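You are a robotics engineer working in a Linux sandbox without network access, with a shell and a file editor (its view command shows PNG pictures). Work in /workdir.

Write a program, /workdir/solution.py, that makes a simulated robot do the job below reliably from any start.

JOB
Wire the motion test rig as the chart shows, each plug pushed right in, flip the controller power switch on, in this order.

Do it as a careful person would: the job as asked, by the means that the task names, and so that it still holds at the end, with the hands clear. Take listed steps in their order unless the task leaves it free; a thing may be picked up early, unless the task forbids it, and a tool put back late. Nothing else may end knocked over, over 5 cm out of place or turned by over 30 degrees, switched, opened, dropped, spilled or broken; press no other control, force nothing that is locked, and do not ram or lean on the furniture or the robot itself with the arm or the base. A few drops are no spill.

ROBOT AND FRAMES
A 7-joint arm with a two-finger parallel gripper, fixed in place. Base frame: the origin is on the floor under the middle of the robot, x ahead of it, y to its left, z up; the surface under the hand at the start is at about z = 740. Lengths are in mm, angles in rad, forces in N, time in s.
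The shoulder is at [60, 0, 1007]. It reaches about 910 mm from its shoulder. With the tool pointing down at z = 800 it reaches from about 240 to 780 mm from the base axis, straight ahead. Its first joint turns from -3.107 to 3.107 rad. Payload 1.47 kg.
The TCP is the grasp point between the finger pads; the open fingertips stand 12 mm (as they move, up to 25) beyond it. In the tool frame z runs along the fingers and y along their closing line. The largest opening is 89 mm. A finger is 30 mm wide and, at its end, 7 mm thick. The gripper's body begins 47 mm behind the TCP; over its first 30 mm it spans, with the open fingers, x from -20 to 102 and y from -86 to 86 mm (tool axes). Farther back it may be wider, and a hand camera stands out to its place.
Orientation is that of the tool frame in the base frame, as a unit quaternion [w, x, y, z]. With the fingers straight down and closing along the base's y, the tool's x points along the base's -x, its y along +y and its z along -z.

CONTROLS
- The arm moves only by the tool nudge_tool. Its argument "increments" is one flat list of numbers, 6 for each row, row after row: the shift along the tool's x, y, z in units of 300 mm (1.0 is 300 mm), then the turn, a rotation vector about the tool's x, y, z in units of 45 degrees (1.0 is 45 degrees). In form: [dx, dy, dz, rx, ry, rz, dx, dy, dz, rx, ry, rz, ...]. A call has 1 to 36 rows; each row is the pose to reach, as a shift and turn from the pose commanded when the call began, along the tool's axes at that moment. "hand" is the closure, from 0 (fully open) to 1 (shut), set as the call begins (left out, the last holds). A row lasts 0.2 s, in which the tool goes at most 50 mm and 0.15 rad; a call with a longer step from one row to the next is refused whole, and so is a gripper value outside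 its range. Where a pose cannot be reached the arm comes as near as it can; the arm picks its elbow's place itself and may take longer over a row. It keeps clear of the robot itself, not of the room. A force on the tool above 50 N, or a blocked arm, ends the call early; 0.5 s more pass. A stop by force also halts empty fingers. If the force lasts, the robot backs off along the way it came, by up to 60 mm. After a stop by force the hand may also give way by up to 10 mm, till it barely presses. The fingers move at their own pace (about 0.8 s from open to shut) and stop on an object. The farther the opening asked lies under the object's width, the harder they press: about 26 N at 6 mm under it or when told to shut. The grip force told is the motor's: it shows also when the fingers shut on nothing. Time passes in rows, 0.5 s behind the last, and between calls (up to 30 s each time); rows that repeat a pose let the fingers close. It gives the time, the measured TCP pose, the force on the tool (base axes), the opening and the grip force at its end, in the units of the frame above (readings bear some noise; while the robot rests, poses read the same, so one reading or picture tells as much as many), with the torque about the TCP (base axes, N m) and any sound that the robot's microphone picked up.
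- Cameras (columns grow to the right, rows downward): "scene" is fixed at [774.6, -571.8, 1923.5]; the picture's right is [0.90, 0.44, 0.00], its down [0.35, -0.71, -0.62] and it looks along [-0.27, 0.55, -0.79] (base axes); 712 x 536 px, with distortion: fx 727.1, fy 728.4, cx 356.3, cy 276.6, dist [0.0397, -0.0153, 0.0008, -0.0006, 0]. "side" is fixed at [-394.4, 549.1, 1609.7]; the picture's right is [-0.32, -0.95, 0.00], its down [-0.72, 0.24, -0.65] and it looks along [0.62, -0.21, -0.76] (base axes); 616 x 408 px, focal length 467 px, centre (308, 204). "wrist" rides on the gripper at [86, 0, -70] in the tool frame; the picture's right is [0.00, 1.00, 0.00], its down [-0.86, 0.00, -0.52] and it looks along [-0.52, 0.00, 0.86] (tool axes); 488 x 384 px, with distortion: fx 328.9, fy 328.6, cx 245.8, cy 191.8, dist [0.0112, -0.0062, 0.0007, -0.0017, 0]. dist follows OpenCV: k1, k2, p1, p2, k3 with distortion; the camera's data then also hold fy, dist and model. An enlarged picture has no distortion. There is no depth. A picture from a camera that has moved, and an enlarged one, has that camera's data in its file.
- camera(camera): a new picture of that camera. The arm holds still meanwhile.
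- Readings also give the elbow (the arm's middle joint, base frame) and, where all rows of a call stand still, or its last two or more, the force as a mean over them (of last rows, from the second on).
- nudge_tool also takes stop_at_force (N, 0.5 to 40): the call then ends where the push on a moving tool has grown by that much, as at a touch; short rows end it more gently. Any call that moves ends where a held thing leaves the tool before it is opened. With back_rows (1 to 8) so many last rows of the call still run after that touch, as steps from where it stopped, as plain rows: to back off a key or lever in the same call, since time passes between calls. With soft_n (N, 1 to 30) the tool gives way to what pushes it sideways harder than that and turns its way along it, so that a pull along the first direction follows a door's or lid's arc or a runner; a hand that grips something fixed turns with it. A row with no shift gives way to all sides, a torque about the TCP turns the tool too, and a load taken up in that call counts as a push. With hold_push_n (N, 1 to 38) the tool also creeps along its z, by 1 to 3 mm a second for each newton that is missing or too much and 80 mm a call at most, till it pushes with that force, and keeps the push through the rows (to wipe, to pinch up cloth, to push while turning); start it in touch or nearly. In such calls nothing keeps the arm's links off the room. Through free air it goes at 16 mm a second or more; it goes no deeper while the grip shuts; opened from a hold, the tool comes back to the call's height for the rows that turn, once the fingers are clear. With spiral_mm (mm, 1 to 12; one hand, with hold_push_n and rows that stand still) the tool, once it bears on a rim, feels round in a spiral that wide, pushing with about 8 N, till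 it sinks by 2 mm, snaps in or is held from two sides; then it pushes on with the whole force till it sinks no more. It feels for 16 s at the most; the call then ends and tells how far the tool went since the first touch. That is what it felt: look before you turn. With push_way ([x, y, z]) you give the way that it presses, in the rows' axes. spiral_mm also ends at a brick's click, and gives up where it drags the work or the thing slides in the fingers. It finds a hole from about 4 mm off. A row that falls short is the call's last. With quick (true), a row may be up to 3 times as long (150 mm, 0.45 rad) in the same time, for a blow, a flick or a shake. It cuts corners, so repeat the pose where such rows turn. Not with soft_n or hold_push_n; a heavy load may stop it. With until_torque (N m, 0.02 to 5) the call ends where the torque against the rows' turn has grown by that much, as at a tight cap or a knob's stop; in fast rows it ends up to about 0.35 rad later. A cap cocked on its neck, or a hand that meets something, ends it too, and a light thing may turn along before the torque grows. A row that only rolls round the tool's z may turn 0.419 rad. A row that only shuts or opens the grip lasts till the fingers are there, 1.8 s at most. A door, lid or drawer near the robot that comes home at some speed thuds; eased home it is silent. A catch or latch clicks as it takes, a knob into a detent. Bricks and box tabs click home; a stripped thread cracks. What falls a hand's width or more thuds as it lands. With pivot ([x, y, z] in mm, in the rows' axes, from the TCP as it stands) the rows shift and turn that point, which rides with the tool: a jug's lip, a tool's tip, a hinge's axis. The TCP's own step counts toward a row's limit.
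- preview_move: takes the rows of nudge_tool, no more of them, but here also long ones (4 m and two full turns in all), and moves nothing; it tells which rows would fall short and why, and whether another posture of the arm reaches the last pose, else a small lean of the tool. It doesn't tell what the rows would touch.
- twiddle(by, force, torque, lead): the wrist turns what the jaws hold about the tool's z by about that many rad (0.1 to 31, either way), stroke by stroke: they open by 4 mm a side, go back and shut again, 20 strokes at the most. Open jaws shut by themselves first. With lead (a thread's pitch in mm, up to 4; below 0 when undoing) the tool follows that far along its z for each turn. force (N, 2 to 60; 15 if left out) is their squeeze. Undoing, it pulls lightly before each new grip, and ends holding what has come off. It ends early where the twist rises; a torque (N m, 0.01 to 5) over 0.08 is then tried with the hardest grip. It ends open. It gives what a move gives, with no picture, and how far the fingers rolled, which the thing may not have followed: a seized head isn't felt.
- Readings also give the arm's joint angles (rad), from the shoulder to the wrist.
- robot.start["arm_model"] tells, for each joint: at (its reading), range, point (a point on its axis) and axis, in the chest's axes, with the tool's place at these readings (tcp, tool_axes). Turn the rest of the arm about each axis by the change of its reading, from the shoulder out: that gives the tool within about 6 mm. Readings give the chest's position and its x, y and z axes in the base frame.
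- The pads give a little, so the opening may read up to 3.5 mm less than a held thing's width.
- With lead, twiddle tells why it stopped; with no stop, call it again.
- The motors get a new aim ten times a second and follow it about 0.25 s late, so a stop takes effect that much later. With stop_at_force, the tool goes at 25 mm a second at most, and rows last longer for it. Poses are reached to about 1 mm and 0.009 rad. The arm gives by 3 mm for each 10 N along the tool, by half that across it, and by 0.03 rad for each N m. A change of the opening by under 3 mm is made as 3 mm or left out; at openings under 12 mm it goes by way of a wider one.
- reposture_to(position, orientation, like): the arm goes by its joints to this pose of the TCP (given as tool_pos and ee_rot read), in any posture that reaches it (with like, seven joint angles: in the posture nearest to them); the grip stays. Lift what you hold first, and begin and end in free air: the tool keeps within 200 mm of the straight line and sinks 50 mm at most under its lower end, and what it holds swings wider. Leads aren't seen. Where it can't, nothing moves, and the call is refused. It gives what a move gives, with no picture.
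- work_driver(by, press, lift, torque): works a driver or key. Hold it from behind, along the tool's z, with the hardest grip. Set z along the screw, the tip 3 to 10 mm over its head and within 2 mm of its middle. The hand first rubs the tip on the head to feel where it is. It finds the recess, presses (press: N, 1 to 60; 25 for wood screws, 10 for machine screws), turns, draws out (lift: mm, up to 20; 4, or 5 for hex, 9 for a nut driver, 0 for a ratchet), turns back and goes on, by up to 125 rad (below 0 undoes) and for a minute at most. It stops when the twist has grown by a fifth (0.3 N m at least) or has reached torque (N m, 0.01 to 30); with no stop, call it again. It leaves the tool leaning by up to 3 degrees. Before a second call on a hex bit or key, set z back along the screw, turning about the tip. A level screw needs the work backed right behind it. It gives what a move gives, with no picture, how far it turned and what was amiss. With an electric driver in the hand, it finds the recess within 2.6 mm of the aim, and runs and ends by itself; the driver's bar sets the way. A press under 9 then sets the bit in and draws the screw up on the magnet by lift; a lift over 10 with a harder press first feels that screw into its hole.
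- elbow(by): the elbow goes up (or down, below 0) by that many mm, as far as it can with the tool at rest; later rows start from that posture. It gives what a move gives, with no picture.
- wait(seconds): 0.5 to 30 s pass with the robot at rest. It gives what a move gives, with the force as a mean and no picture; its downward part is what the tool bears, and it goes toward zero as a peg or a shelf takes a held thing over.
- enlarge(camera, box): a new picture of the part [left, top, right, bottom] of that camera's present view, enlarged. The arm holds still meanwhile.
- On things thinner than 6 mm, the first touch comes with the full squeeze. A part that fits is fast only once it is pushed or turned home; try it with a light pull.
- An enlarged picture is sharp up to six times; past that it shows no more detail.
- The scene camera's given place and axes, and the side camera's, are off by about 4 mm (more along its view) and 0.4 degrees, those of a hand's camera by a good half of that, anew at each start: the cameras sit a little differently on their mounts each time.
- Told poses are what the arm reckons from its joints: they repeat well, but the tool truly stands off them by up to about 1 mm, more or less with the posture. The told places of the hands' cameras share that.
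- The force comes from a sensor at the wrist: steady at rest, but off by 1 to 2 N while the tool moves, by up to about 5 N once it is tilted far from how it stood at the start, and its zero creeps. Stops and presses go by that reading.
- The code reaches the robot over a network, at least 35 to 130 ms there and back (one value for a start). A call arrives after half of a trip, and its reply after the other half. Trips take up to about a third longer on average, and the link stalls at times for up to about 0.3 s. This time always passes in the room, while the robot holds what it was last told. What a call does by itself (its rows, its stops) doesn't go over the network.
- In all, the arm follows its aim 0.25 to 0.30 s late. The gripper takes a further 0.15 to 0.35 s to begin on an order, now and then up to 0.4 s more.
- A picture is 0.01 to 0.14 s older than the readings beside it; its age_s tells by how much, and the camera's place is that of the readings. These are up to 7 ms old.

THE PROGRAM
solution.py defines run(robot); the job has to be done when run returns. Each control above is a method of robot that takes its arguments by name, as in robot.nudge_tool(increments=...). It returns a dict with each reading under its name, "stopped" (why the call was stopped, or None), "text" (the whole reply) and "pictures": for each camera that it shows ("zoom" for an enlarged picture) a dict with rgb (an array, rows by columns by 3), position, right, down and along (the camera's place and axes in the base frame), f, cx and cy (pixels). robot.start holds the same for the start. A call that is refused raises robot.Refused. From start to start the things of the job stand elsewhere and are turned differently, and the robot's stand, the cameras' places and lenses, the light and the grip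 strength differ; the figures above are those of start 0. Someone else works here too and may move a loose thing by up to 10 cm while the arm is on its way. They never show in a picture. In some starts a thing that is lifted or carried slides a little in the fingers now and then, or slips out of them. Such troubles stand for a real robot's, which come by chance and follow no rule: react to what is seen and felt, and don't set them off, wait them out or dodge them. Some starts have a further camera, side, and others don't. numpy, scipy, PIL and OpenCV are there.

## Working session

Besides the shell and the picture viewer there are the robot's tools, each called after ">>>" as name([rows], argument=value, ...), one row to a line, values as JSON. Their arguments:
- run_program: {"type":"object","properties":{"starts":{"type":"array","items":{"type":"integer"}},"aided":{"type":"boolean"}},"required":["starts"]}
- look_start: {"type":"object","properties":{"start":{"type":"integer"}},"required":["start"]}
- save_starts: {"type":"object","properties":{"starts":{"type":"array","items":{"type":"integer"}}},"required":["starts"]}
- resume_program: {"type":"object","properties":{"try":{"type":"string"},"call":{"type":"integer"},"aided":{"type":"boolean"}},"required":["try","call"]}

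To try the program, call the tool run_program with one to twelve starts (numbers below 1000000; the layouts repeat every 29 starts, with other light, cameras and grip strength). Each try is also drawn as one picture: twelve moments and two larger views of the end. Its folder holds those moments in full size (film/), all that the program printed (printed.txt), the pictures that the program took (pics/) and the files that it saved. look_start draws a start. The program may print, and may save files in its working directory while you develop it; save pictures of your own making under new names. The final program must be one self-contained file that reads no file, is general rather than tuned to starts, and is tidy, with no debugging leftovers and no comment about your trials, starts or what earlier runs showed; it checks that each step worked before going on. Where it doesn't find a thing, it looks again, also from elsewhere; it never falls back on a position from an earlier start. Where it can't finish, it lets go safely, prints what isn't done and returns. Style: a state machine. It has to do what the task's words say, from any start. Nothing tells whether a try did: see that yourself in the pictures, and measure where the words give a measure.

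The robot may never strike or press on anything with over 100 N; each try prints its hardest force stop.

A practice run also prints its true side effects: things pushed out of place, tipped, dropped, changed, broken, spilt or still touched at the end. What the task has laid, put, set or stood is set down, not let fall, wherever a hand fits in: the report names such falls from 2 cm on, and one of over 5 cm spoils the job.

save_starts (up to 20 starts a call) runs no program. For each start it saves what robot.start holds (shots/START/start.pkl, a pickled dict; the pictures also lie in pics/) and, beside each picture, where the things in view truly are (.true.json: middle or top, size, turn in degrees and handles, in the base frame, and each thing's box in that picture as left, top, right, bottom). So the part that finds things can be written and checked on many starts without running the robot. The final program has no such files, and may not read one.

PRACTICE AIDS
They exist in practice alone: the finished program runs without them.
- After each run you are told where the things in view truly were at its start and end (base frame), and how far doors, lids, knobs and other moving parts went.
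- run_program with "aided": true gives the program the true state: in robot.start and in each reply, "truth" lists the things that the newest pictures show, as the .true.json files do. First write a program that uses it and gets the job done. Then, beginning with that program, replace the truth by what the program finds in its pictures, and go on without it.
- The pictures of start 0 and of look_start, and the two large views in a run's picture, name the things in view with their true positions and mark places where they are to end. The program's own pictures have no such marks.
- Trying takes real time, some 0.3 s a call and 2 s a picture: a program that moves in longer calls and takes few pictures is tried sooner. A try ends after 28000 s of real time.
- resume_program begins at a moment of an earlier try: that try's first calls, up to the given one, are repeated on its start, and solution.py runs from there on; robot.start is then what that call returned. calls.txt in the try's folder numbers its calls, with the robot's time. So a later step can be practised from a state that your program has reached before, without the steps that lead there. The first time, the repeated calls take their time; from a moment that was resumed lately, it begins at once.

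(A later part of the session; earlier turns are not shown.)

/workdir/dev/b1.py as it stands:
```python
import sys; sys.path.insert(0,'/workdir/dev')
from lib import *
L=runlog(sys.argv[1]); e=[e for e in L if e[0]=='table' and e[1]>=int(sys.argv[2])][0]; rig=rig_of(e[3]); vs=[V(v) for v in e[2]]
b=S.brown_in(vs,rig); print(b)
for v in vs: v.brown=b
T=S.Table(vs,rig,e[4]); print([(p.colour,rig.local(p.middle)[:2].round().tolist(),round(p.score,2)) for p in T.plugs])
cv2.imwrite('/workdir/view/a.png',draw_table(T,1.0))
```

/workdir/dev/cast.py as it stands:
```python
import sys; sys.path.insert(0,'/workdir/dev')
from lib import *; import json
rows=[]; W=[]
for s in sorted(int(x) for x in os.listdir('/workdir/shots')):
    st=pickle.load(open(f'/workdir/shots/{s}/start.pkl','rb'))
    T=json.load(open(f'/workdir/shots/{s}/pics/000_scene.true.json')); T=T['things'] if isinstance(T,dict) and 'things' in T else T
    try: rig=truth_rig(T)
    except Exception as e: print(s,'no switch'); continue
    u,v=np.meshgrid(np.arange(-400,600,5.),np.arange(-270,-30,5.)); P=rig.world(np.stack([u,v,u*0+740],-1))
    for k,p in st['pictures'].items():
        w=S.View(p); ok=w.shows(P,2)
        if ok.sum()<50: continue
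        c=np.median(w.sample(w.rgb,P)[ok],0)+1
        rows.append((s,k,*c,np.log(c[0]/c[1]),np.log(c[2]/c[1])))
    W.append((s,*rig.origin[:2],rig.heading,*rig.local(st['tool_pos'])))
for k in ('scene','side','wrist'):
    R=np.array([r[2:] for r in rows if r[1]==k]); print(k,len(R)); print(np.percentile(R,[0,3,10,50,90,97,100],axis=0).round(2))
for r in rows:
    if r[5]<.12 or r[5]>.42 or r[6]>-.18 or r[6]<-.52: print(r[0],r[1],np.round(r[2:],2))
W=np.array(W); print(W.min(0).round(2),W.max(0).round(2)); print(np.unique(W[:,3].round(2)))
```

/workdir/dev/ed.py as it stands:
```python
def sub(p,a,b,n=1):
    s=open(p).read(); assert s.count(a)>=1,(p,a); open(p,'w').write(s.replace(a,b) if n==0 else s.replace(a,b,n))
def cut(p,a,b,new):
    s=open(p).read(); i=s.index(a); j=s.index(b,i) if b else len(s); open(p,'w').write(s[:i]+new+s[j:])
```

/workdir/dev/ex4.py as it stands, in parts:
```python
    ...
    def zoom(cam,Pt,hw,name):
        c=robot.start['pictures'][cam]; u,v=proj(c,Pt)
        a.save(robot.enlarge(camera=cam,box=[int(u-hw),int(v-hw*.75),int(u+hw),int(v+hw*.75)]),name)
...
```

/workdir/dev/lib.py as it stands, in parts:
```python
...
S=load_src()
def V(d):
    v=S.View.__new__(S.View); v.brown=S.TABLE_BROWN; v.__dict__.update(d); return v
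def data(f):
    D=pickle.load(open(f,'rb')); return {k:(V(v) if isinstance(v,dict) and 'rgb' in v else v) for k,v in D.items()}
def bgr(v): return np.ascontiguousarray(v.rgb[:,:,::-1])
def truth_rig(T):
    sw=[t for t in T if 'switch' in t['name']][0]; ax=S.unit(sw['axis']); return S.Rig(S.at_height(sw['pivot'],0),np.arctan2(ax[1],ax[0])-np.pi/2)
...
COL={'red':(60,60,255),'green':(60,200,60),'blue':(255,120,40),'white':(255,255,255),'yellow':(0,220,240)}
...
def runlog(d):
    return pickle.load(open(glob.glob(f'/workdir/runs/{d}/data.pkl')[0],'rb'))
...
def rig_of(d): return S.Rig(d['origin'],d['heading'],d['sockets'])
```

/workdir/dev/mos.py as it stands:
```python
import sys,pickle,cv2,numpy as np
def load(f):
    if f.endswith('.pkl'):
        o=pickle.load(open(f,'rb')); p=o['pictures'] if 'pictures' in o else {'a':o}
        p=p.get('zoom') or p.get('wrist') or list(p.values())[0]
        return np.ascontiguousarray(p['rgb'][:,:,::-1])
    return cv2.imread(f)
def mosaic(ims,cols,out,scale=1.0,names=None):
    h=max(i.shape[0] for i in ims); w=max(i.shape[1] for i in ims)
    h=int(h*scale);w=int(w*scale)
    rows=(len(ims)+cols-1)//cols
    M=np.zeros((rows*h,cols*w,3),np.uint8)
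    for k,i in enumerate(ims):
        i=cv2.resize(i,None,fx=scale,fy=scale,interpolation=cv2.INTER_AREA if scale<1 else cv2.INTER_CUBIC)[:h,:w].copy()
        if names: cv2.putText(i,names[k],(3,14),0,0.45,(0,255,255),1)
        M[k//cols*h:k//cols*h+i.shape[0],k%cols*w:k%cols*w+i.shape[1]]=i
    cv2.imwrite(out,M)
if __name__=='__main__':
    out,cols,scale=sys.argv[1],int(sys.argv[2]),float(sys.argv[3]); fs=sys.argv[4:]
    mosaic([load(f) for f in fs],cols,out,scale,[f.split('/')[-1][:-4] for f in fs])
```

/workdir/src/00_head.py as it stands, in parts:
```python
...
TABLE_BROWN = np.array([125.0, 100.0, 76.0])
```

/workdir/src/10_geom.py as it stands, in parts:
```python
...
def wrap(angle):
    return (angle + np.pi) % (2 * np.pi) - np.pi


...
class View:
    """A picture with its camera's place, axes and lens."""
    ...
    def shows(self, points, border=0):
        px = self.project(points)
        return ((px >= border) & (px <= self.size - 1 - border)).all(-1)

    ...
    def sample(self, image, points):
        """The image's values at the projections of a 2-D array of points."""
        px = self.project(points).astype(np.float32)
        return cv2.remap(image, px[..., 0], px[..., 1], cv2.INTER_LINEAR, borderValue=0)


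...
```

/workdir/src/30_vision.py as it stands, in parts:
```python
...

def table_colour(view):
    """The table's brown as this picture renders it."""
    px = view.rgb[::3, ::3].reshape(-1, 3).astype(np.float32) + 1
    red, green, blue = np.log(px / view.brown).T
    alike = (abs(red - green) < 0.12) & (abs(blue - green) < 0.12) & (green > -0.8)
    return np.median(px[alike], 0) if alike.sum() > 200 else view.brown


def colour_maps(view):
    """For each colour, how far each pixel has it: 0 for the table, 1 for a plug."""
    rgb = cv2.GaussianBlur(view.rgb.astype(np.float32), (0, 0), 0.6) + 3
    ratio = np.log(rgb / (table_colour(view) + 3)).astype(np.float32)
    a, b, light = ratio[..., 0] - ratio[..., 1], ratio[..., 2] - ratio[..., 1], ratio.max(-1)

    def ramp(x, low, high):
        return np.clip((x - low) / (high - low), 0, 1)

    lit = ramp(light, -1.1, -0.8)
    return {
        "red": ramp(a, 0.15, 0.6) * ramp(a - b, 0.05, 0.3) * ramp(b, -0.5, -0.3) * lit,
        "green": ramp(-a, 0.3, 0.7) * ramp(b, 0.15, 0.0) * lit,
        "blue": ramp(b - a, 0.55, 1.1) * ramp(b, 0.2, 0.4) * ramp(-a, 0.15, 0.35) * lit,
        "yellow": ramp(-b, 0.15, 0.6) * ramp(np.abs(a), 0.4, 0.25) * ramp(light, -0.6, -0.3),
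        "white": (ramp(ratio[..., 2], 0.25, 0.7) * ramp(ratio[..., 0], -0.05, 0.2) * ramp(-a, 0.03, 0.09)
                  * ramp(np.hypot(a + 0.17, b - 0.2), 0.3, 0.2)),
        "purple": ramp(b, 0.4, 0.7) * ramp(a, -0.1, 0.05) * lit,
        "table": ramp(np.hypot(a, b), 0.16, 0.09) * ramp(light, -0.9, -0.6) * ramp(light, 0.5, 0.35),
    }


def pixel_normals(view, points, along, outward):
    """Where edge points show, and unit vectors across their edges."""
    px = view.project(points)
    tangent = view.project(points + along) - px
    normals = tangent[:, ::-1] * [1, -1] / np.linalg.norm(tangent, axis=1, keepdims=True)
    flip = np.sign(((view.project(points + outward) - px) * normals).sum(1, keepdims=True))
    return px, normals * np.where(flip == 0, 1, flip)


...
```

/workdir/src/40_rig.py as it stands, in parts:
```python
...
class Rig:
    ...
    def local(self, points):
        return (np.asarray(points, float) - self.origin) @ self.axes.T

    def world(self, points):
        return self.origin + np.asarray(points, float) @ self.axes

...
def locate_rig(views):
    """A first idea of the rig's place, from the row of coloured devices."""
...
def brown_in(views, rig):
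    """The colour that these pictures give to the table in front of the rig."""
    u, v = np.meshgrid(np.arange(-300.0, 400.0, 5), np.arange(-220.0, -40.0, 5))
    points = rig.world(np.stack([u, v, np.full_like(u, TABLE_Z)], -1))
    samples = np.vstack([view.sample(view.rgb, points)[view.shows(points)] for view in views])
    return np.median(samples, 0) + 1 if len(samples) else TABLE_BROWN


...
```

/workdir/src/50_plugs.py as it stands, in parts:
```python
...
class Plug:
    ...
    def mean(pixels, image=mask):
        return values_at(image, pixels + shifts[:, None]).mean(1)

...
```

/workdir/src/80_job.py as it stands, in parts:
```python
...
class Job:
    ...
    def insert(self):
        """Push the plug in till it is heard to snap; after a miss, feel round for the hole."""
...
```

>>> run_program(starts=[1002])

```text
start 1002: the program ran to its end; ended at 63 s after 36 calls; force stops 0; side effects: none; picture: runs/040_start1002/film.png
truly, at the start (base frame, mm): red lead middle [70.0, 460.0, 743.0]; red plug middle [-62.0, 589.0, 747.0], turned 46.0 degrees; red plug middle [202.0, 331.0, 747.0], turned -134.0 degrees; green lead middle [205.0, 473.0, 743.0]; green plug middle [65.0, 594.0, 747.0], turned 49.0 degrees; green plug middle [345.0, 353.0, 747.0], turned -131.0 degrees; blue lead middle [189.0, 598.0, 743.0]; blue plug middle [68.0, 735.0, 747.0], turned 41.0 degrees; blue plug middle [310.0, 460.0, 747.0], turned -139.0 degrees; white lead middle [407.0, 155.0, 743.0]; white plug middle [294.0, 302.0, 747.0], turned 37.0 degrees; white plug middle [520.0, 7.0, 747.0], turned -143.0 degrees; yellow lead middle [536.0, 229.0, 743.0]; yellow plug middle [429.0, 380.0, 747.0], turned 35.0 degrees; yellow plug middle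 [644.0, 78.0, 747.0], turned -145.0 degrees; controller power switch middle [483.0, 441.0, 818.0], turned to -0.0 degrees (shut 0.0, open 50.0)
truly, at the end (base frame, mm): red lead middle [70.0, 460.0, 743.0]; red plug middle [-62.0, 589.0, 747.0], turned 46.0 degrees; red plug middle [202.0, 331.0, 747.0], turned -134.0 degrees; green lead middle [205.0, 473.0, 743.0]; green plug middle [65.0, 594.0, 747.0], turned 49.0 degrees; green plug middle [345.0, 353.0, 747.0], turned -131.0 degrees; blue lead middle [189.0, 598.0, 743.0]; blue plug middle [68.0, 735.0, 747.0], turned 41.0 degrees; blue plug middle [310.0, 460.0, 747.0], turned -139.0 degrees; white lead middle [407.0, 155.0, 743.0]; white plug middle [294.0, 302.0, 747.0], turned 37.0 degrees; white plug middle [520.0, 7.0, 747.0], turned -143.0 degrees; yellow lead middle [531.0, 225.0, 743.0]; yellow plug middle [406.0, 361.0, 747.0], turned 46.0 degrees; yellow plug middle [644.0, 78.0, 747.0], turned -145.0 degrees; controller power switch middle [483.0, 441.0, 818.0], turned to -0.0 degrees (shut 0.0, open 50.0)
truly, parts that move: controller power switch turns from 0 (shut) to 50 (open) degrees: -0 at the start, -0 to -0 on the way, -0 at the end
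not done: red plug into controller X
not done: red plug into X motor
not done: green plug into controller Y
not done: green plug into Y motor
not done: blue plug into controller FAN
not done: blue plug into fan
not done: white plug into controller STOP
not done: white plug into end stop
not done: yellow plug into controller PROBE
not done: yellow plug into bed probe
not done: power switch
63 {'survey': 2, 'slide': 1} {'controller PROBE': 0.3}
```

```bash
cd /workdir; cat runs/040_start1002/log.txt | cut -c1-250; python3 - <<'P'
import sys; sys.path.insert(0,'/workdir/dev')
from lib import *
fs=sorted(glob.glob('runs/040_start1002/pics/*wrist.png')+glob.glob('runs/040_start1002/pics/*zoom.png'))[1:13]
mosaic([cv2.resize(cv2.imread(f),(488,384)) for f in fs],4,'/workdir/view/a.png',0.9)
P
```

```text
#0 0s find_rig 
#0 0s measure_sockets 
#14 19s survey 
     table #23 r(476,-255,-112|0.75) y(-8,-54,79|0.93)
#23 32s choose 
#23 32s aim ('yellow', 'controller PROBE', 0.93)
     table #26 
#26 37s slide ([1.3, 0.3, -0.6], 88.8)
     slideplan ([-8.0, -54.0], 'plug', [-8.0, -54.0], 'by', [0.0, -50.0])
     #31 STOP stopped in row 13: the force on the tool changed by as much as was ask  F [0.0, -0.1, 0.7] z 778.3 w 0.0
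     #33 STOP stopped in row 13: the force on the tool changed by as much as was ask  F [0.1, 0.0, 0.2] z 779.2 w 0.0
#35 60s survey 
#35 60s finish 
```

View /workdir/view/a.png

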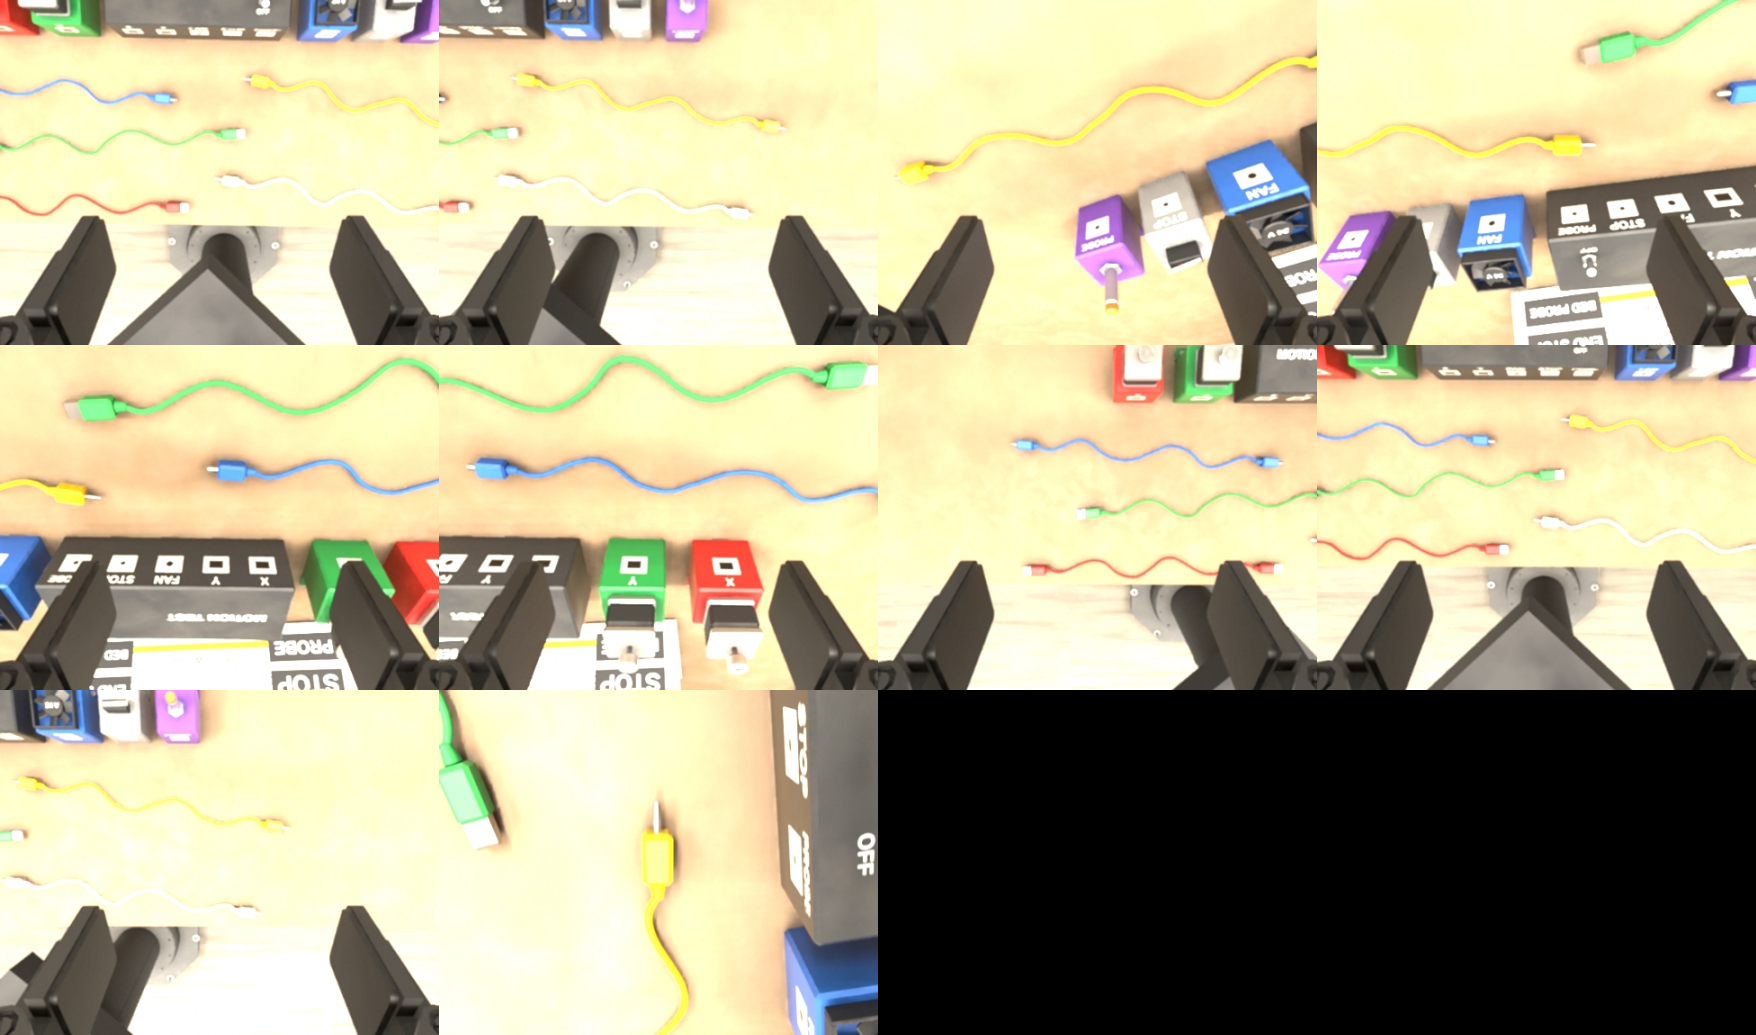

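>>> save_starts(starts=[1060,1061,1062,1063,1064,1065,1066,1067,1068,1069,1070,1071,1072,1073,1074,1075,1076,1077,1078,1079])

```text
shots/1060: start.pkl, pics/000_scene.true.json, pics/000_wrist.true.json, pics/000_side.true.json
shots/1061: start.pkl, pics/000_scene.true.json, pics/000_wrist.true.json, pics/000_side.true.json
shots/1062: start.pkl, pics/000_scene.true.json, pics/000_wrist.true.json, pics/000_side.true.json
shots/1063: start.pkl, pics/000_scene.true.json, pics/000_wrist.true.json, pics/000_side.true.json
shots/1064: start.pkl, pics/000_scene.true.json, pics/000_wrist.true.json, pics/000_side.true.json
shots/1065: start.pkl, pics/000_scene.true.json, pics/000_wrist.true.json, pics/000_side.true.json
shots/1066: start.pkl, pics/000_scene.true.json, pics/000_wrist.true.json, pics/000_side.true.json
shots/1067: start.pkl, pics/000_scene.true.json, pics/000_wrist.true.json, pics/000_side.true.json
shots/1068: start.pkl, pics/000_scene.true.json, pics/000_wrist.true.json, pics/000_side.true.json
shots/1069: start.pkl, pics/000_scene.true.json, pics/000_wrist.true.json, pics/000_side.true.json
shots/1070: start.pkl, pics/000_scene.true.json, pics/000_wrist.true.json, pics/000_side.true.json
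shots/1071: start.pkl, pics/000_scene.true.json, pics/000_wrist.true.json, pics/000_side.true.json
shots/1072: start.pkl, pics/000_scene.true.json, pics/000_wrist.true.json, pics/000_side.true.json
shots/1073: start.pkl, pics/000_scene.true.json, pics/000_wrist.true.json, pics/000_side.true.json
shots/1074: start.pkl, pics/000_scene.true.json, pics/000_wrist.true.json, pics/000_side.true.json
shots/1075: start.pkl, pics/000_scene.true.json, pics/000_wrist.true.json, pics/000_side.true.json
shots/1076: start.pkl, pics/000_scene.true.json, pics/000_wrist.true.json, pics/000_side.true.json
shots/1077: start.pkl, pics/000_scene.true.json, pics/000_wrist.true.json, pics/000_side.true.json
shots/1078: start.pkl, pics/000_scene.true.json, pics/000_wrist.true.json, pics/000_side.true.json
shots/1079: start.pkl, pics/000_scene.true.json, pics/000_wrist.true.json, pics/000_side.true.json
```

>>> save_starts(starts=[1080,1081,1082,1083,1084,1085,1086,1087,1088,1089,1090,1091,1092,1093,1094,1095,1096,1097,1098,1099])

```text
shots/1080: start.pkl, pics/000_scene.true.json, pics/000_wrist.true.json, pics/000_side.true.json
shots/1081: start.pkl, pics/000_scene.true.json, pics/000_wrist.true.json, pics/000_side.true.json
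shots/1082: start.pkl, pics/000_scene.true.json, pics/000_wrist.true.json, pics/000_side.true.json
shots/1083: start.pkl, pics/000_scene.true.json, pics/000_wrist.true.json, pics/000_side.true.json
shots/1084: start.pkl, pics/000_scene.true.json, pics/000_wrist.true.json, pics/000_side.true.json
shots/1085: start.pkl, pics/000_scene.true.json, pics/000_wrist.true.json, pics/000_side.true.json
shots/1086: start.pkl, pics/000_scene.true.json, pics/000_wrist.true.json, pics/000_side.true.json
shots/1087: start.pkl, pics/000_scene.true.json, pics/000_wrist.true.json, pics/000_side.true.json
shots/1088: start.pkl, pics/000_scene.true.json, pics/000_wrist.true.json, pics/000_side.true.json
shots/1089: start.pkl, pics/000_scene.true.json, pics/000_wrist.true.json, pics/000_side.true.json
shots/1090: start.pkl, pics/000_scene.true.json, pics/000_wrist.true.json, pics/000_side.true.json
shots/1091: start.pkl, pics/000_scene.true.json, pics/000_wrist.true.json, pics/000_side.true.json
shots/1092: start.pkl, pics/000_scene.true.json, pics/000_wrist.true.json, pics/000_side.true.json
shots/1093: start.pkl, pics/000_scene.true.json, pics/000_wrist.true.json, pics/000_side.true.json
shots/1094: start.pkl, pics/000_scene.true.json, pics/000_wrist.true.json, pics/000_side.true.json
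shots/1095: start.pkl, pics/000_scene.true.json, pics/000_wrist.true.json, pics/000_side.true.json
shots/1096: start.pkl, pics/000_scene.true.json, pics/000_wrist.true.json, pics/000_side.true.json
shots/1097: start.pkl, pics/000_scene.true.json, pics/000_wrist.true.json, pics/000_side.true.json
shots/1098: start.pkl, pics/000_scene.true.json, pics/000_wrist.true.json, pics/000_side.true.json
shots/1099: start.pkl, pics/000_scene.true.json, pics/000_wrist.true.json, pics/000_side.true.json
```

>>> save_starts(starts=[1100,1101,1102,1103,1104,1105,1106,1107,1108,1109,1110,1111,1112,1113,1114,1115,1116,1117,1118,1119])

```text
shots/1100: start.pkl, pics/000_scene.true.json, pics/000_wrist.true.json, pics/000_side.true.json
shots/1101: start.pkl, pics/000_scene.true.json, pics/000_wrist.true.json, pics/000_side.true.json
shots/1102: start.pkl, pics/000_scene.true.json, pics/000_wrist.true.json, pics/000_side.true.json
shots/1103: start.pkl, pics/000_scene.true.json, pics/000_wrist.true.json, pics/000_side.true.json
shots/1104: start.pkl, pics/000_scene.true.json, pics/000_wrist.true.json, pics/000_side.true.json
shots/1105: start.pkl, pics/000_scene.true.json, pics/000_wrist.true.json, pics/000_side.true.json
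shots/1106: start.pkl, pics/000_scene.true.json, pics/000_wrist.true.json, pics/000_side.true.json
shots/1107: start.pkl, pics/000_scene.true.json, pics/000_wrist.true.json, pics/000_side.true.json
shots/1108: start.pkl, pics/000_scene.true.json, pics/000_wrist.true.json, pics/000_side.true.json
shots/1109: start.pkl, pics/000_scene.true.json, pics/000_wrist.true.json, pics/000_side.true.json
shots/1110: start.pkl, pics/000_scene.true.json, pics/000_wrist.true.json, pics/000_side.true.json
shots/1111: start.pkl, pics/000_scene.true.json, pics/000_wrist.true.json, pics/000_side.true.json
shots/1112: start.pkl, pics/000_scene.true.json, pics/000_wrist.true.json, pics/000_side.true.json
shots/1113: start.pkl, pics/000_scene.true.json, pics/000_wrist.true.json, pics/000_side.true.json
shots/1114: start.pkl, pics/000_scene.true.json, pics/000_wrist.true.json, pics/000_side.true.json
shots/1115: start.pkl, pics/000_scene.true.json, pics/000_wrist.true.json, pics/000_side.true.json
shots/1116: start.pkl, pics/000_scene.true.json, pics/000_wrist.true.json, pics/000_side.true.json
shots/1117: start.pkl, pics/000_scene.true.json, pics/000_wrist.true.json, pics/000_side.true.json
shots/1118: start.pkl, pics/000_scene.true.json, pics/000_wrist.true.json, pics/000_side.true.json
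shots/1119: start.pkl, pics/000_scene.true.json, pics/000_wrist.true.json, pics/000_side.true.json
```

>>> save_starts(starts=[1120,1121,1122,1123,1124,1125,1126,1127,1128,1129,1130,1131,1132,1133,1134,1135,1136,1137,1138,1139])

```text
shots/1120: start.pkl, pics/000_scene.true.json, pics/000_wrist.true.json, pics/000_side.true.json
shots/1121: start.pkl, pics/000_scene.true.json, pics/000_wrist.true.json, pics/000_side.true.json
shots/1122: start.pkl, pics/000_scene.true.json, pics/000_wrist.true.json, pics/000_side.true.json
shots/1123: start.pkl, pics/000_scene.true.json, pics/000_wrist.true.json, pics/000_side.true.json
shots/1124: start.pkl, pics/000_scene.true.json, pics/000_wrist.true.json, pics/000_side.true.json
shots/1125: start.pkl, pics/000_scene.true.json, pics/000_wrist.true.json, pics/000_side.true.json
shots/1126: start.pkl, pics/000_scene.true.json, pics/000_wrist.true.json, pics/000_side.true.json
shots/1127: start.pkl, pics/000_scene.true.json, pics/000_wrist.true.json, pics/000_side.true.json
shots/1128: start.pkl, pics/000_scene.true.json, pics/000_wrist.true.json, pics/000_side.true.json
shots/1129: start.pkl, pics/000_scene.true.json, pics/000_wrist.true.json, pics/000_side.true.json
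shots/1130: start.pkl, pics/000_scene.true.json, pics/000_wrist.true.json, pics/000_side.true.json
shots/1131: start.pkl, pics/000_scene.true.json, pics/000_wrist.true.json, pics/000_side.true.json
shots/1132: start.pkl, pics/000_scene.true.json, pics/000_wrist.true.json, pics/000_side.true.json
shots/1133: start.pkl, pics/000_scene.true.json, pics/000_wrist.true.json, pics/000_side.true.json
shots/1134: start.pkl, pics/000_scene.true.json, pics/000_wrist.true.json, pics/000_side.true.json
shots/1135: start.pkl, pics/000_scene.true.json, pics/000_wrist.true.json, pics/000_side.true.json
shots/1136: start.pkl, pics/000_scene.true.json, pics/000_wrist.true.json, pics/000_side.true.json
shots/1137: start.pkl, pics/000_scene.true.json, pics/000_wrist.true.json, pics/000_side.true.json
shots/1138: start.pkl, pics/000_scene.true.json, pics/000_wrist.true.json, pics/000_side.true.json
shots/1139: start.pkl, pics/000_scene.true.json, pics/000_wrist.true.json, pics/000_side.true.json
```

>>> save_starts(starts=[1140,1141,1142,1143,1144,1145,1146,1147,1148,1149,1150,1151,1152,1153,1154,1155,1156,1157,1158,1159])

```text
shots/1140: start.pkl, pics/000_scene.true.json, pics/000_wrist.true.json, pics/000_side.true.json
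shots/1141: start.pkl, pics/000_scene.true.json, pics/000_wrist.true.json, pics/000_side.true.json
shots/1142: start.pkl, pics/000_scene.true.json, pics/000_wrist.true.json, pics/000_side.true.json
shots/1143: start.pkl, pics/000_scene.true.json, pics/000_wrist.true.json, pics/000_side.true.json
shots/1144: start.pkl, pics/000_scene.true.json, pics/000_wrist.true.json, pics/000_side.true.json
shots/1145: start.pkl, pics/000_scene.true.json, pics/000_wrist.true.json, pics/000_side.true.json
shots/1146: start.pkl, pics/000_scene.true.json, pics/000_wrist.true.json, pics/000_side.true.json
shots/1147: start.pkl, pics/000_scene.true.json, pics/000_wrist.true.json, pics/000_side.true.json
shots/1148: start.pkl, pics/000_scene.true.json, pics/000_wrist.true.json, pics/000_side.true.json
shots/1149: start.pkl, pics/000_scene.true.json, pics/000_wrist.true.json, pics/000_side.true.json
shots/1150: start.pkl, pics/000_scene.true.json, pics/000_wrist.true.json, pics/000_side.true.json
shots/1151: start.pkl, pics/000_scene.true.json, pics/000_wrist.true.json, pics/000_side.true.json
shots/1152: start.pkl, pics/000_scene.true.json, pics/000_wrist.true.json, pics/000_side.true.json
shots/1153: start.pkl, pics/000_scene.true.json, pics/000_wrist.true.json, pics/000_side.true.json
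shots/1154: start.pkl, pics/000_scene.true.json, pics/000_wrist.true.json, pics/000_side.true.json
shots/1155: start.pkl, pics/000_scene.true.json, pics/000_wrist.true.json, pics/000_side.true.json
shots/1156: start.pkl, pics/000_scene.true.json, pics/000_wrist.true.json, pics/000_side.true.json
shots/1157: start.pkl, pics/000_scene.true.json, pics/000_wrist.true.json, pics/000_side.true.json
shots/1158: start.pkl, pics/000_scene.true.json, pics/000_wrist.true.json, pics/000_side.true.json
shots/1159: start.pkl, pics/000_scene.true.json, pics/000_wrist.true.json, pics/000_side.true.json
```

```bash
cd /workdir; sed -i 's/^rows=\[\]; W=\[\]/np.set_printoptions(suppress=True); rows=[]; W=[]/; s/if r\[5\]<.12 or r\[5\]>.42 or r\[6\]>-.18 or r\[6\]<-.52/if r[5]<.12 or r[5]>.33 or r[6]>-.17 or r[6]<-.38 or r[3]>140 or r[3]<72/' dev/cast.py; python3 dev/cast.py; cat > dev/fr.py <<'P'
import sys; sys.path.insert(0,'/workdir/dev')
from lib import *; import json
E=[]
for s in sorted(int(x) for x in os.listdir('/workdir/shots')):
    st=pickle.load(open(f'/workdir/shots/{s}/start.pkl','rb'))
    T=json.load(open(f'/workdir/shots/{s}/pics/000_scene.true.json')); T=T['things'] if isinstance(T,dict) and 'things' in T else T
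    rig=truth_rig(T)
    for name,ks in (('all',('scene','wrist','side')),('noside',('scene','wrist'))):
        r=S.locate_rig([S.View(st['pictures'][k]) for k in ks if k in st['pictures']])
        if r is None: print(s,name,None); continue
        e=(*rig.local(r.origin)[:2],np.degrees(S.wrap(r.heading-rig.heading))); E.append(e)
print(np.percentile(E,[0,2,50,98,100],axis=0).round(1))
P
python3 dev/fr.py
```

```text
1077 no switch
scene 188
[[ 89.    72.    55.     0.14  -0.36]
 [101.61  79.61  60.     0.17  -0.34]
 [109.    86.    64.     0.19  -0.33]
 [122.    97.    73.     0.23  -0.28]
 [142.   113.    87.     0.28  -0.24]
 [156.   122.78  93.     0.29  -0.22]
 [165.   135.   101.     0.31  -0.19]]
side 188
[[ 93.    71.    54.     0.12  -0.35]
 [103.    82.22  62.61   0.17  -0.34]
 [109.    88.    66.     0.18  -0.32]
 [122.    96.5   73.5    0.23  -0.28]
 [143.3  112.3   85.     0.27  -0.23]
 [156.78 125.    94.39   0.3   -0.21]
 [174.   134.   107.     0.31  -0.18]]
wrist 188
[[ 99.    82.    60.     0.    -0.36]
 [108.    85.61  63.     0.16  -0.34]
 [113.    89.    67.     0.18  -0.32]
 [129.   103.    79.     0.23  -0.28]
 [152.6  121.3   93.3    0.28  -0.23]
 [164.   133.39 102.17   0.3   -0.21]
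 [256.   256.   207.     0.32  -0.17]]
1002 wrist [256.   256.   207.     0.    -0.21]
1015 wrist [171.   143.   112.     0.18  -0.24]
1118 side [93.   71.   54.    0.27 -0.27]
[   0.    416.     70.      0.   -257.   -448.02 1063.2 ] [1159.    609.    516.      0.79  432.54  -74.95 1168.  ]
[0.   0.79]Traceback (most recent call last):
  File "/workdir/dev/fr.py", line 7, in <module>
    rig=truth_rig(T)
  File "/workdir/dev/lib.py", line 18, in truth_rig
    sw=[t for t in T if 'switch' in t['name']][0]; ax=S.unit(sw['axis']); return S.Rig(S.at_height(sw['pivot'],0),np.arctan2(ax[1],ax[0])-np.pi/2)
       ~~~~~~~~~~~~~~~~~~~~~~~~~~~~~~~~~~~~~~~^^^
IndexError: list index out of range
```

```bash
cd /workdir; python3 - <<'P'
import sys; sys.path.insert(0,'dev')
from ed import *
sub('dev/fr.py',"    T=json.load(open(f'/workdir/shots/{s}/pics/000_scene.true.json')); T=T['things'] if isinstance(T,dict) and 'things' in T else T","    T=[json.load(open(f)) for f in glob.glob(f'/workdir/shots/{s}/pics/*.true.json')]; T=sum([t['things'] if isinstance(t,dict) else t for t in T],[])")
P
python3 dev/fr.py
```

```text
Traceback (most recent call last):
  File "/workdir/dev/fr.py", line 7, in <module>
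    rig=truth_rig(T)
  File "/workdir/dev/lib.py", line 18, in truth_rig
    sw=[t for t in T if 'switch' in t['name']][0]; ax=S.unit(sw['axis']); return S.Rig(S.at_height(sw['pivot'],0),np.arctan2(ax[1],ax[0])-np.pi/2)
       ~~~~~~~~~~~~~~~~~~~~~~~~~~~~~~~~~~~~~~~^^^
IndexError: list index out of range
```

```bash
cd /workdir; python3 - <<'P'
import sys; sys.path.insert(0,'dev')
from ed import *
sub('dev/fr.py',"    rig=truth_rig(T)\n","""    if not any('switch' in t['name'] for t in T): s0=s%29; T=json.load(open(f'/workdir/shots/{s0}/pics/000_scene.true.json')); T=T['things'] if isinstance(T,dict) else T; print(s,'no switch in view')
    rig=truth_rig(T)
""")
P
python3 dev/fr.py;  python3 - <<'P'
import sys; sys.path.insert(0,'/workdir/dev')
from lib import *
ims=[cv2.resize(cv2.imread(f'{d}/pics/000_{k}.png'),(448,336)) for d in ('shots/1077',) for k in ('scene','side','wrist')]
mosaic(ims,3,'/workdir/view/a.png',1.0)
P
```

```text
1077 no switch in view
[[-19.6 -51.5  -0.9]
 [-11.3 -40.3  -0. ]
 [ -0.7 -27.4   0.9]
 [ 11.1 -19.2   2.1]
 [ 16.6 -13.5   2.7]]
```

View /workdir/view/a.png

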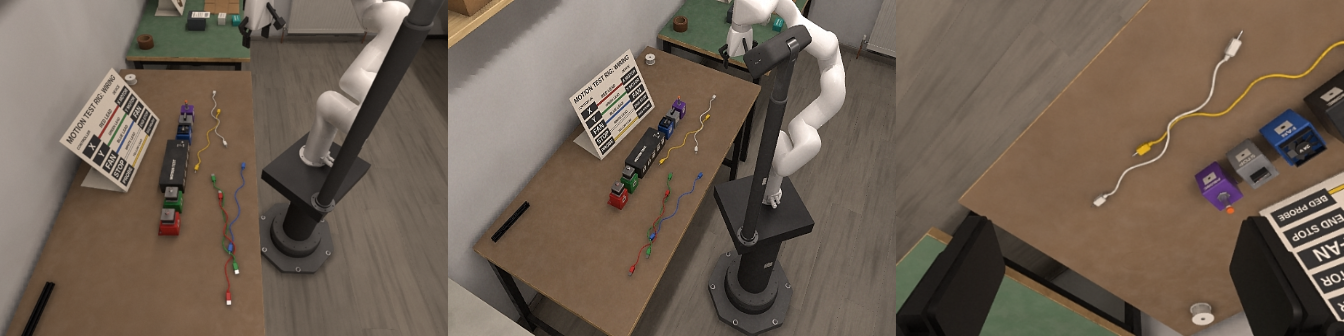

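```bash
cd /workdir; cat > dev/edge.py <<'P'
import sys; sys.path.insert(0,'/workdir/dev')
from lib import *
out={}
for d in sorted(glob.glob('/workdir/runs/0[23][368]_*')):
    if not os.path.exists(d+'/data.pkl'): continue
    d=os.path.basename(d); s=int(d.split('start')[1])
    if s%29 in out: continue
    e=[e for e in runlog(d) if e[0]=='table'][0]; rig=rig_of(e[3]); vs=[V(v) for v in e[2]]
    if len(vs)<3: continue
    b=S.brown_in(vs,rig); r=[]
    for w,u0 in zip(sorted(vs,key=lambda w:rig.local(w.origin)[0]),(-290,50,390)):
        w.brown=b; u,v=np.meshgrid(np.arange(u0-60,u0+60,2.),np.arange(-200,-400,-1.)); P=rig.world(np.stack([u,v,u*0+740],-1))
        t=w.sample(S.colour_maps(w)['table'].astype(np.float32),P).mean(1); r.append(int(v[np.cumsum(t-.6).argmax(),0]))
    out[s%29]=r
print(sorted(out.items()))
P
python3 dev/edge.py; cat dev/t2.py; cat dev/cmp.py; python3 - <<'P'
import sys; sys.path.insert(0,'/workdir/dev')
from lib import *
np.set_printoptions(suppress=True,linewidth=200)
L=runlog('040_start1002'); e=L[0]; w=V(e[2][1]); rig=rig_of(e[3]); print(S.brown_in([V(x) for x in e[2]],rig))
px=w.rgb[40:230].reshape(-1,3).astype(float)
for lo in range(140,256,10):
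    m=(px[:,2]>=lo)&(px[:,2]<lo+10)&(px[:,0]>240); print(lo,m.sum(),np.median(px[m],0))
P
```

```text
[(0, [-283, -282, -282]), (1, [-284, -282, -282]), (2, [-284, -284, -284]), (3, [-285, -286, -286]), (4, [-281, -281, -281]), (5, [-289, -289, -289]), (6, [-286, -286, -287]), (7, [-284, -284, -284]), (8, [-282, -281, -280]), (9, [-282, -282, -284]), (10, [-286, -286, -285]), (11, [-286, -287, -286]), (12, [-283, -283, -284]), (13, [-282, -281, -280]), (14, [-281, -281, -282]), (15, [-284, -284, -284]), (16, [-280, -280, -280]), (17, [-283, -283, -283]), (18, [-284, -284, -285]), (19, [-286, -285, -284]), (20, [-287, -287, -287]), (21, [-283, -282, -283]), (22, [-284, -284, -283]), (23, [-283, -284, -284]), (24, [-285, -286, -286]), (25, [-281, -281, -280]), (26, [-283, -283, -284]), (27, [-285, -285, -286]), (28, [-279, -279, -279])]
import sys,time; sys.path.insert(0,'/workdir/dev')
from lib import *
out={}
for d in sys.argv[2:]:
    for k,e in enumerate([e for e in runlog(d) if e[0]=='table']):
        if k%3 and not (d.endswith('60') and e[1]<130): continue
        rig=rig_of(e[3]); T=S.Table([V(v) for v in e[2]],rig,e[4])
        out[d,e[1]]=[(p.colour,*rig.local(p.middle)[:2],np.degrees(S.wrap(p.heading-rig.heading)),p.score) for p in T.plugs]
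pickle.dump(out,open(sys.argv[1],'wb'))
import pickle,numpy as np
a,b=[pickle.load(open(f,'rb')) for f in('/tmp/a.pkl','/tmp/b.pkl')]; ds=[]
f=lambda p:'%s(%d,%d,%d|%.2f)'%(p[0][0],*p[1:])
for k in a:
    B=list(b[k])
    for p in a[k]:
        q=[q for q in B if q[0]==p[0] and np.hypot(q[1]-p[1],q[2]-p[2])<15]
        if not q: print(k,'lost',f(p)); continue
        q=q[0]; B.remove(q); ds.append(q[4]-p[4])
        if abs((q[3]-p[3]+180)%360-180)>10 or abs(q[4]-p[4])>0.08: print(k,f(p),'->',f(q))
    for q in B: print(k,'new',f(q))
print(len(ds),np.percentile(ds,[1,10,50,90]))
[256. 252. 193.]
140 450 [255. 229. 145.]
150 1383 [248. 203. 157.]
160 4830 [254. 214. 165.]
170 15006 [255. 230. 176.]
180 30007 [255. 243. 185.]
190 26819 [255. 254. 194.]
200 6410 [255. 255. 202.]
210 456 [255. 255. 212.]
220 177 [255. 253. 224.]
230 225 [255. 255. 235.]
240 549 [255. 255. 245.]
250 690 [255. 255. 252.]
```

```bash
cd /workdir; python3 - <<'P'
import sys; sys.path.insert(0,'dev')
from ed import *
sub('dev/t2.py',"    for k,e in enumerate([e for e in runlog(d) if e[0]=='table']):","    E=[e for e in runlog(d) if e[0]=='table']; brown=S.brown_in([V(v) for v in E[0][2]],rig_of(E[0][3]))\n    for k,e in enumerate(E):")
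sub('dev/t2.py',"[V(v) for v in e[2]],rig,e[4]","[V({**v,'brown':brown}) for v in e[2]],rig,e[4]")
P
R="036_start132 036_start140 036_start141 036_start143 036_start145 036_start147 036_start158 036_start164"
time python3 dev/t2.py /tmp/a.pkl $R
python3 - <<'P'
import sys; sys.path.insert(0,'dev')
from ed import *
cut('src/30_vision.py','def table_colour','    lit = ramp','''def ramp(x, low, high):
    return np.clip((x - low) / (high - low), 0, 1)


def against_table(view):
    """The logarithms of each pixel's red, green and blue over the table's.  What
    overexposure has cut off is filled in as if the table or something white showed there."""
    rgb = cv2.GaussianBlur(view.rgb.astype(np.float32), (0, 0), 0.6) + 3
    red, green, blue = np.log(rgb / (view.brown + 3)).transpose(2, 0, 1)
    headroom = max(np.log(255 / view.brown[2]), 0.05)
    pale = ramp(blue, 0.4 * headroom, headroom)
    blue = blue + pale * max(0, 0.75 - headroom)
    green = np.where(rgb[..., 1] > 250, np.maximum(green, blue - 0.2 * pale), green)
    red = np.where(rgb[..., 0] > 250, np.maximum(red, green - 0.17 * pale), red)
    ratio = np.dstack([red, green, blue]).astype(np.float32)
    bare = (abs(red - green) < 0.12) & (abs(blue - green) < 0.12) & (green > -0.8)
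    return ratio - np.median(ratio[bare], 0) if bare.sum() > 2000 else ratio


def colour_maps(view):
    """For each colour, how far each pixel has it: 0 for the table, 1 for a plug."""
    ratio = against_table(view)
    a, b, light = ratio[..., 0] - ratio[..., 1], ratio[..., 2] - ratio[..., 1], ratio.max(-1)
''')
sub('src/40_rig.py','''    return np.median(samples, 0) + 1 if len(samples) else TABLE_BROWN
''','''    brown = np.median(samples, 0) if len(samples) else TABLE_BROWN
    return brown if brown[0] < 248 else TABLE_BROWN * brown[2] / TABLE_BROWN[2]    # overexposed
''')
P
python3 dev/t2.py /tmp/b.pkl $R; python3 dev/cmp.py;  python3 dev/b1.py 040_start1002 0;  python3 dev/b1.py 040_start1002 25; python3 dev/b1.py 040_start1002 0 >/dev/null; python3 dev/fr.py
```

```text
225 [-0.01190773 -0.00260081  0.00050771  0.00639505]
[315.78947368 252.63157895 192.        ]
[('green', [37.0, -134.0], np.float32(0.91)), ('blue', [136.0, -83.0], np.float32(1.24)), ('white', [33.0, -206.0], np.float32(1.19)), ('yellow', [-9.0, -55.0], np.float32(0.73))]
[368.42105263 294.73684211 224.        ]
[]
1077 no switch in view
[[-19.7 -51.5  -1. ]
 [-11.5 -40.3  -0. ]
 [ -0.7 -27.5   0.9]
 [ 11.2 -19.1   2.1]
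 [ 16.7 -13.5   2.7]]
real	0m41.985s
user	0m41.522s
sys	0m0.624s
```

View /workdir/view/a.png

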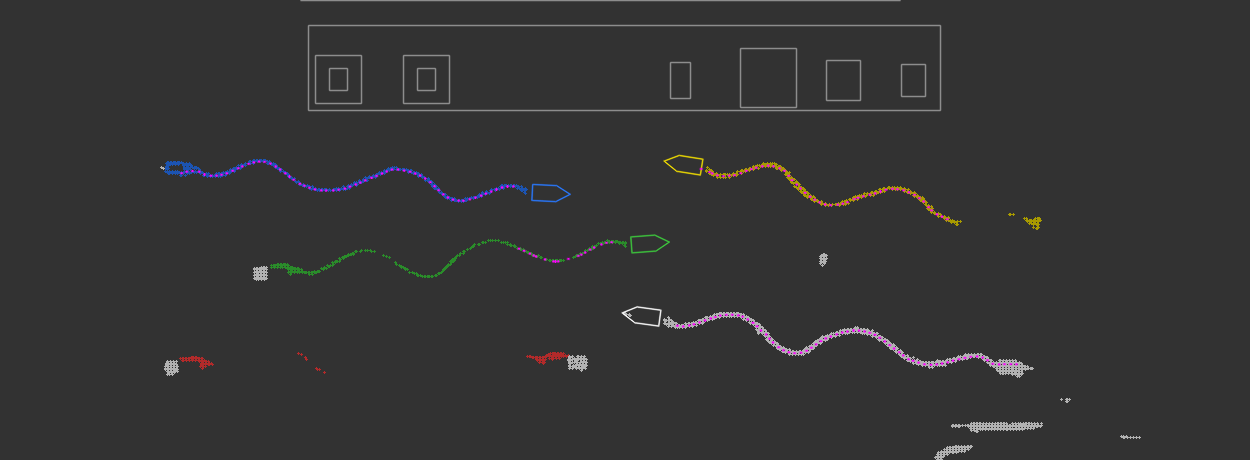

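```bash
cd /workdir; cat > dev/b2.py <<'P'
import sys; sys.path.insert(0,'/workdir/dev')
from lib import *
np.set_printoptions(suppress=True,linewidth=200,precision=2)
L=runlog('040_start1002'); e=L[0]; rig=rig_of(e[3]); vs=[V(v) for v in e[2]]+[V(L[1][2][0])]; b=S.brown_in(vs[:3],rig)
T={'red':[(-62,589),(202,331)],'green':[(65,594),(345,353)],'blue':[(68,735),(310,460)],'white':[(294,302),(520,7)],'yellow':[(429,380),(644,78)]}
ims=[]
for w in vs:
    w.brown=b; r=S.against_table(w); M=S.colour_maps(w)
    for c,ps in T.items():
        for p in ps:
            P=np.array([[[*p,752.]]])
            if w.shows(P,8).all():
                x=w.sample(r,P)[0,0]; print(c,w.sample(w.rgb,P)[0,0],x,'a,b',np.array([x[0]-x[1],x[2]-x[1]]),round(float(w.sample(M[c].astype(np.float32),P)[0,0]),2))
    im=sum(M[c][...,None]*COL[c] for c in T)+M['table'][...,None]*50
    ims+=[bgr(w),im.clip(0,255).astype(np.uint8)]
mosaic(ims,4,'/workdir/view/a.png',0.9)
P
python3 dev/b2.py
```

```text
red [255 195 173] [-0.21 -0.25 -0.09] a,b [0.04 0.16] 0.0
red [255 187 168] [-0.21 -0.29 -0.13] a,b [0.08 0.16] 0.0
green [215 254 212] [-0.38  0.1   0.1 ] a,b [-0.48  0.  ] 0.45
blue [181 251 255] [-0.55  0.54  0.74] a,b [-1.09  0.2 ] 0.0
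blue [180 247 255] [-0.55  0.24  0.74] a,b [-0.79  0.5 ] 0.53
red [255 182 164] [-0.2  -0.31 -0.15] a,b [0.11 0.17] 0.0
green [183 255 188] [-0.53  0.02 -0.01] a,b [-0.55 -0.03] 0.63
blue [165 238 255] [-0.62 -0.05  0.74] a,b [-0.58  0.79] 1.0
white [255 255 255] [0.38 0.55 0.74] a,b [-0.17  0.19] 1.0
yellow [255 255 146] [ 0.02  0.02 -0.26] a,b [ 0.   -0.28] 0.29
white [255 255 255] [0.27 0.44 0.63] a,b [-0.17  0.2 ] 0.85
white [255 255 255] [0.27 0.43 0.63] a,b [-0.16  0.19] 0.84
yellow [254 254 153] [-0.1  -0.1  -0.32] a,b [ 0.   -0.23] 0.18
yellow [255 254 189] [-0.1  -0.1  -0.12] a,b [ 0.   -0.02] 0.0
green [212 255 218] [-0.49  0.05  0.07] a,b [-0.54  0.02] 0.54
yellow [255 255 165] [-0.08 -0.08 -0.24] a,b [ 0.   -0.16] 0.02
```

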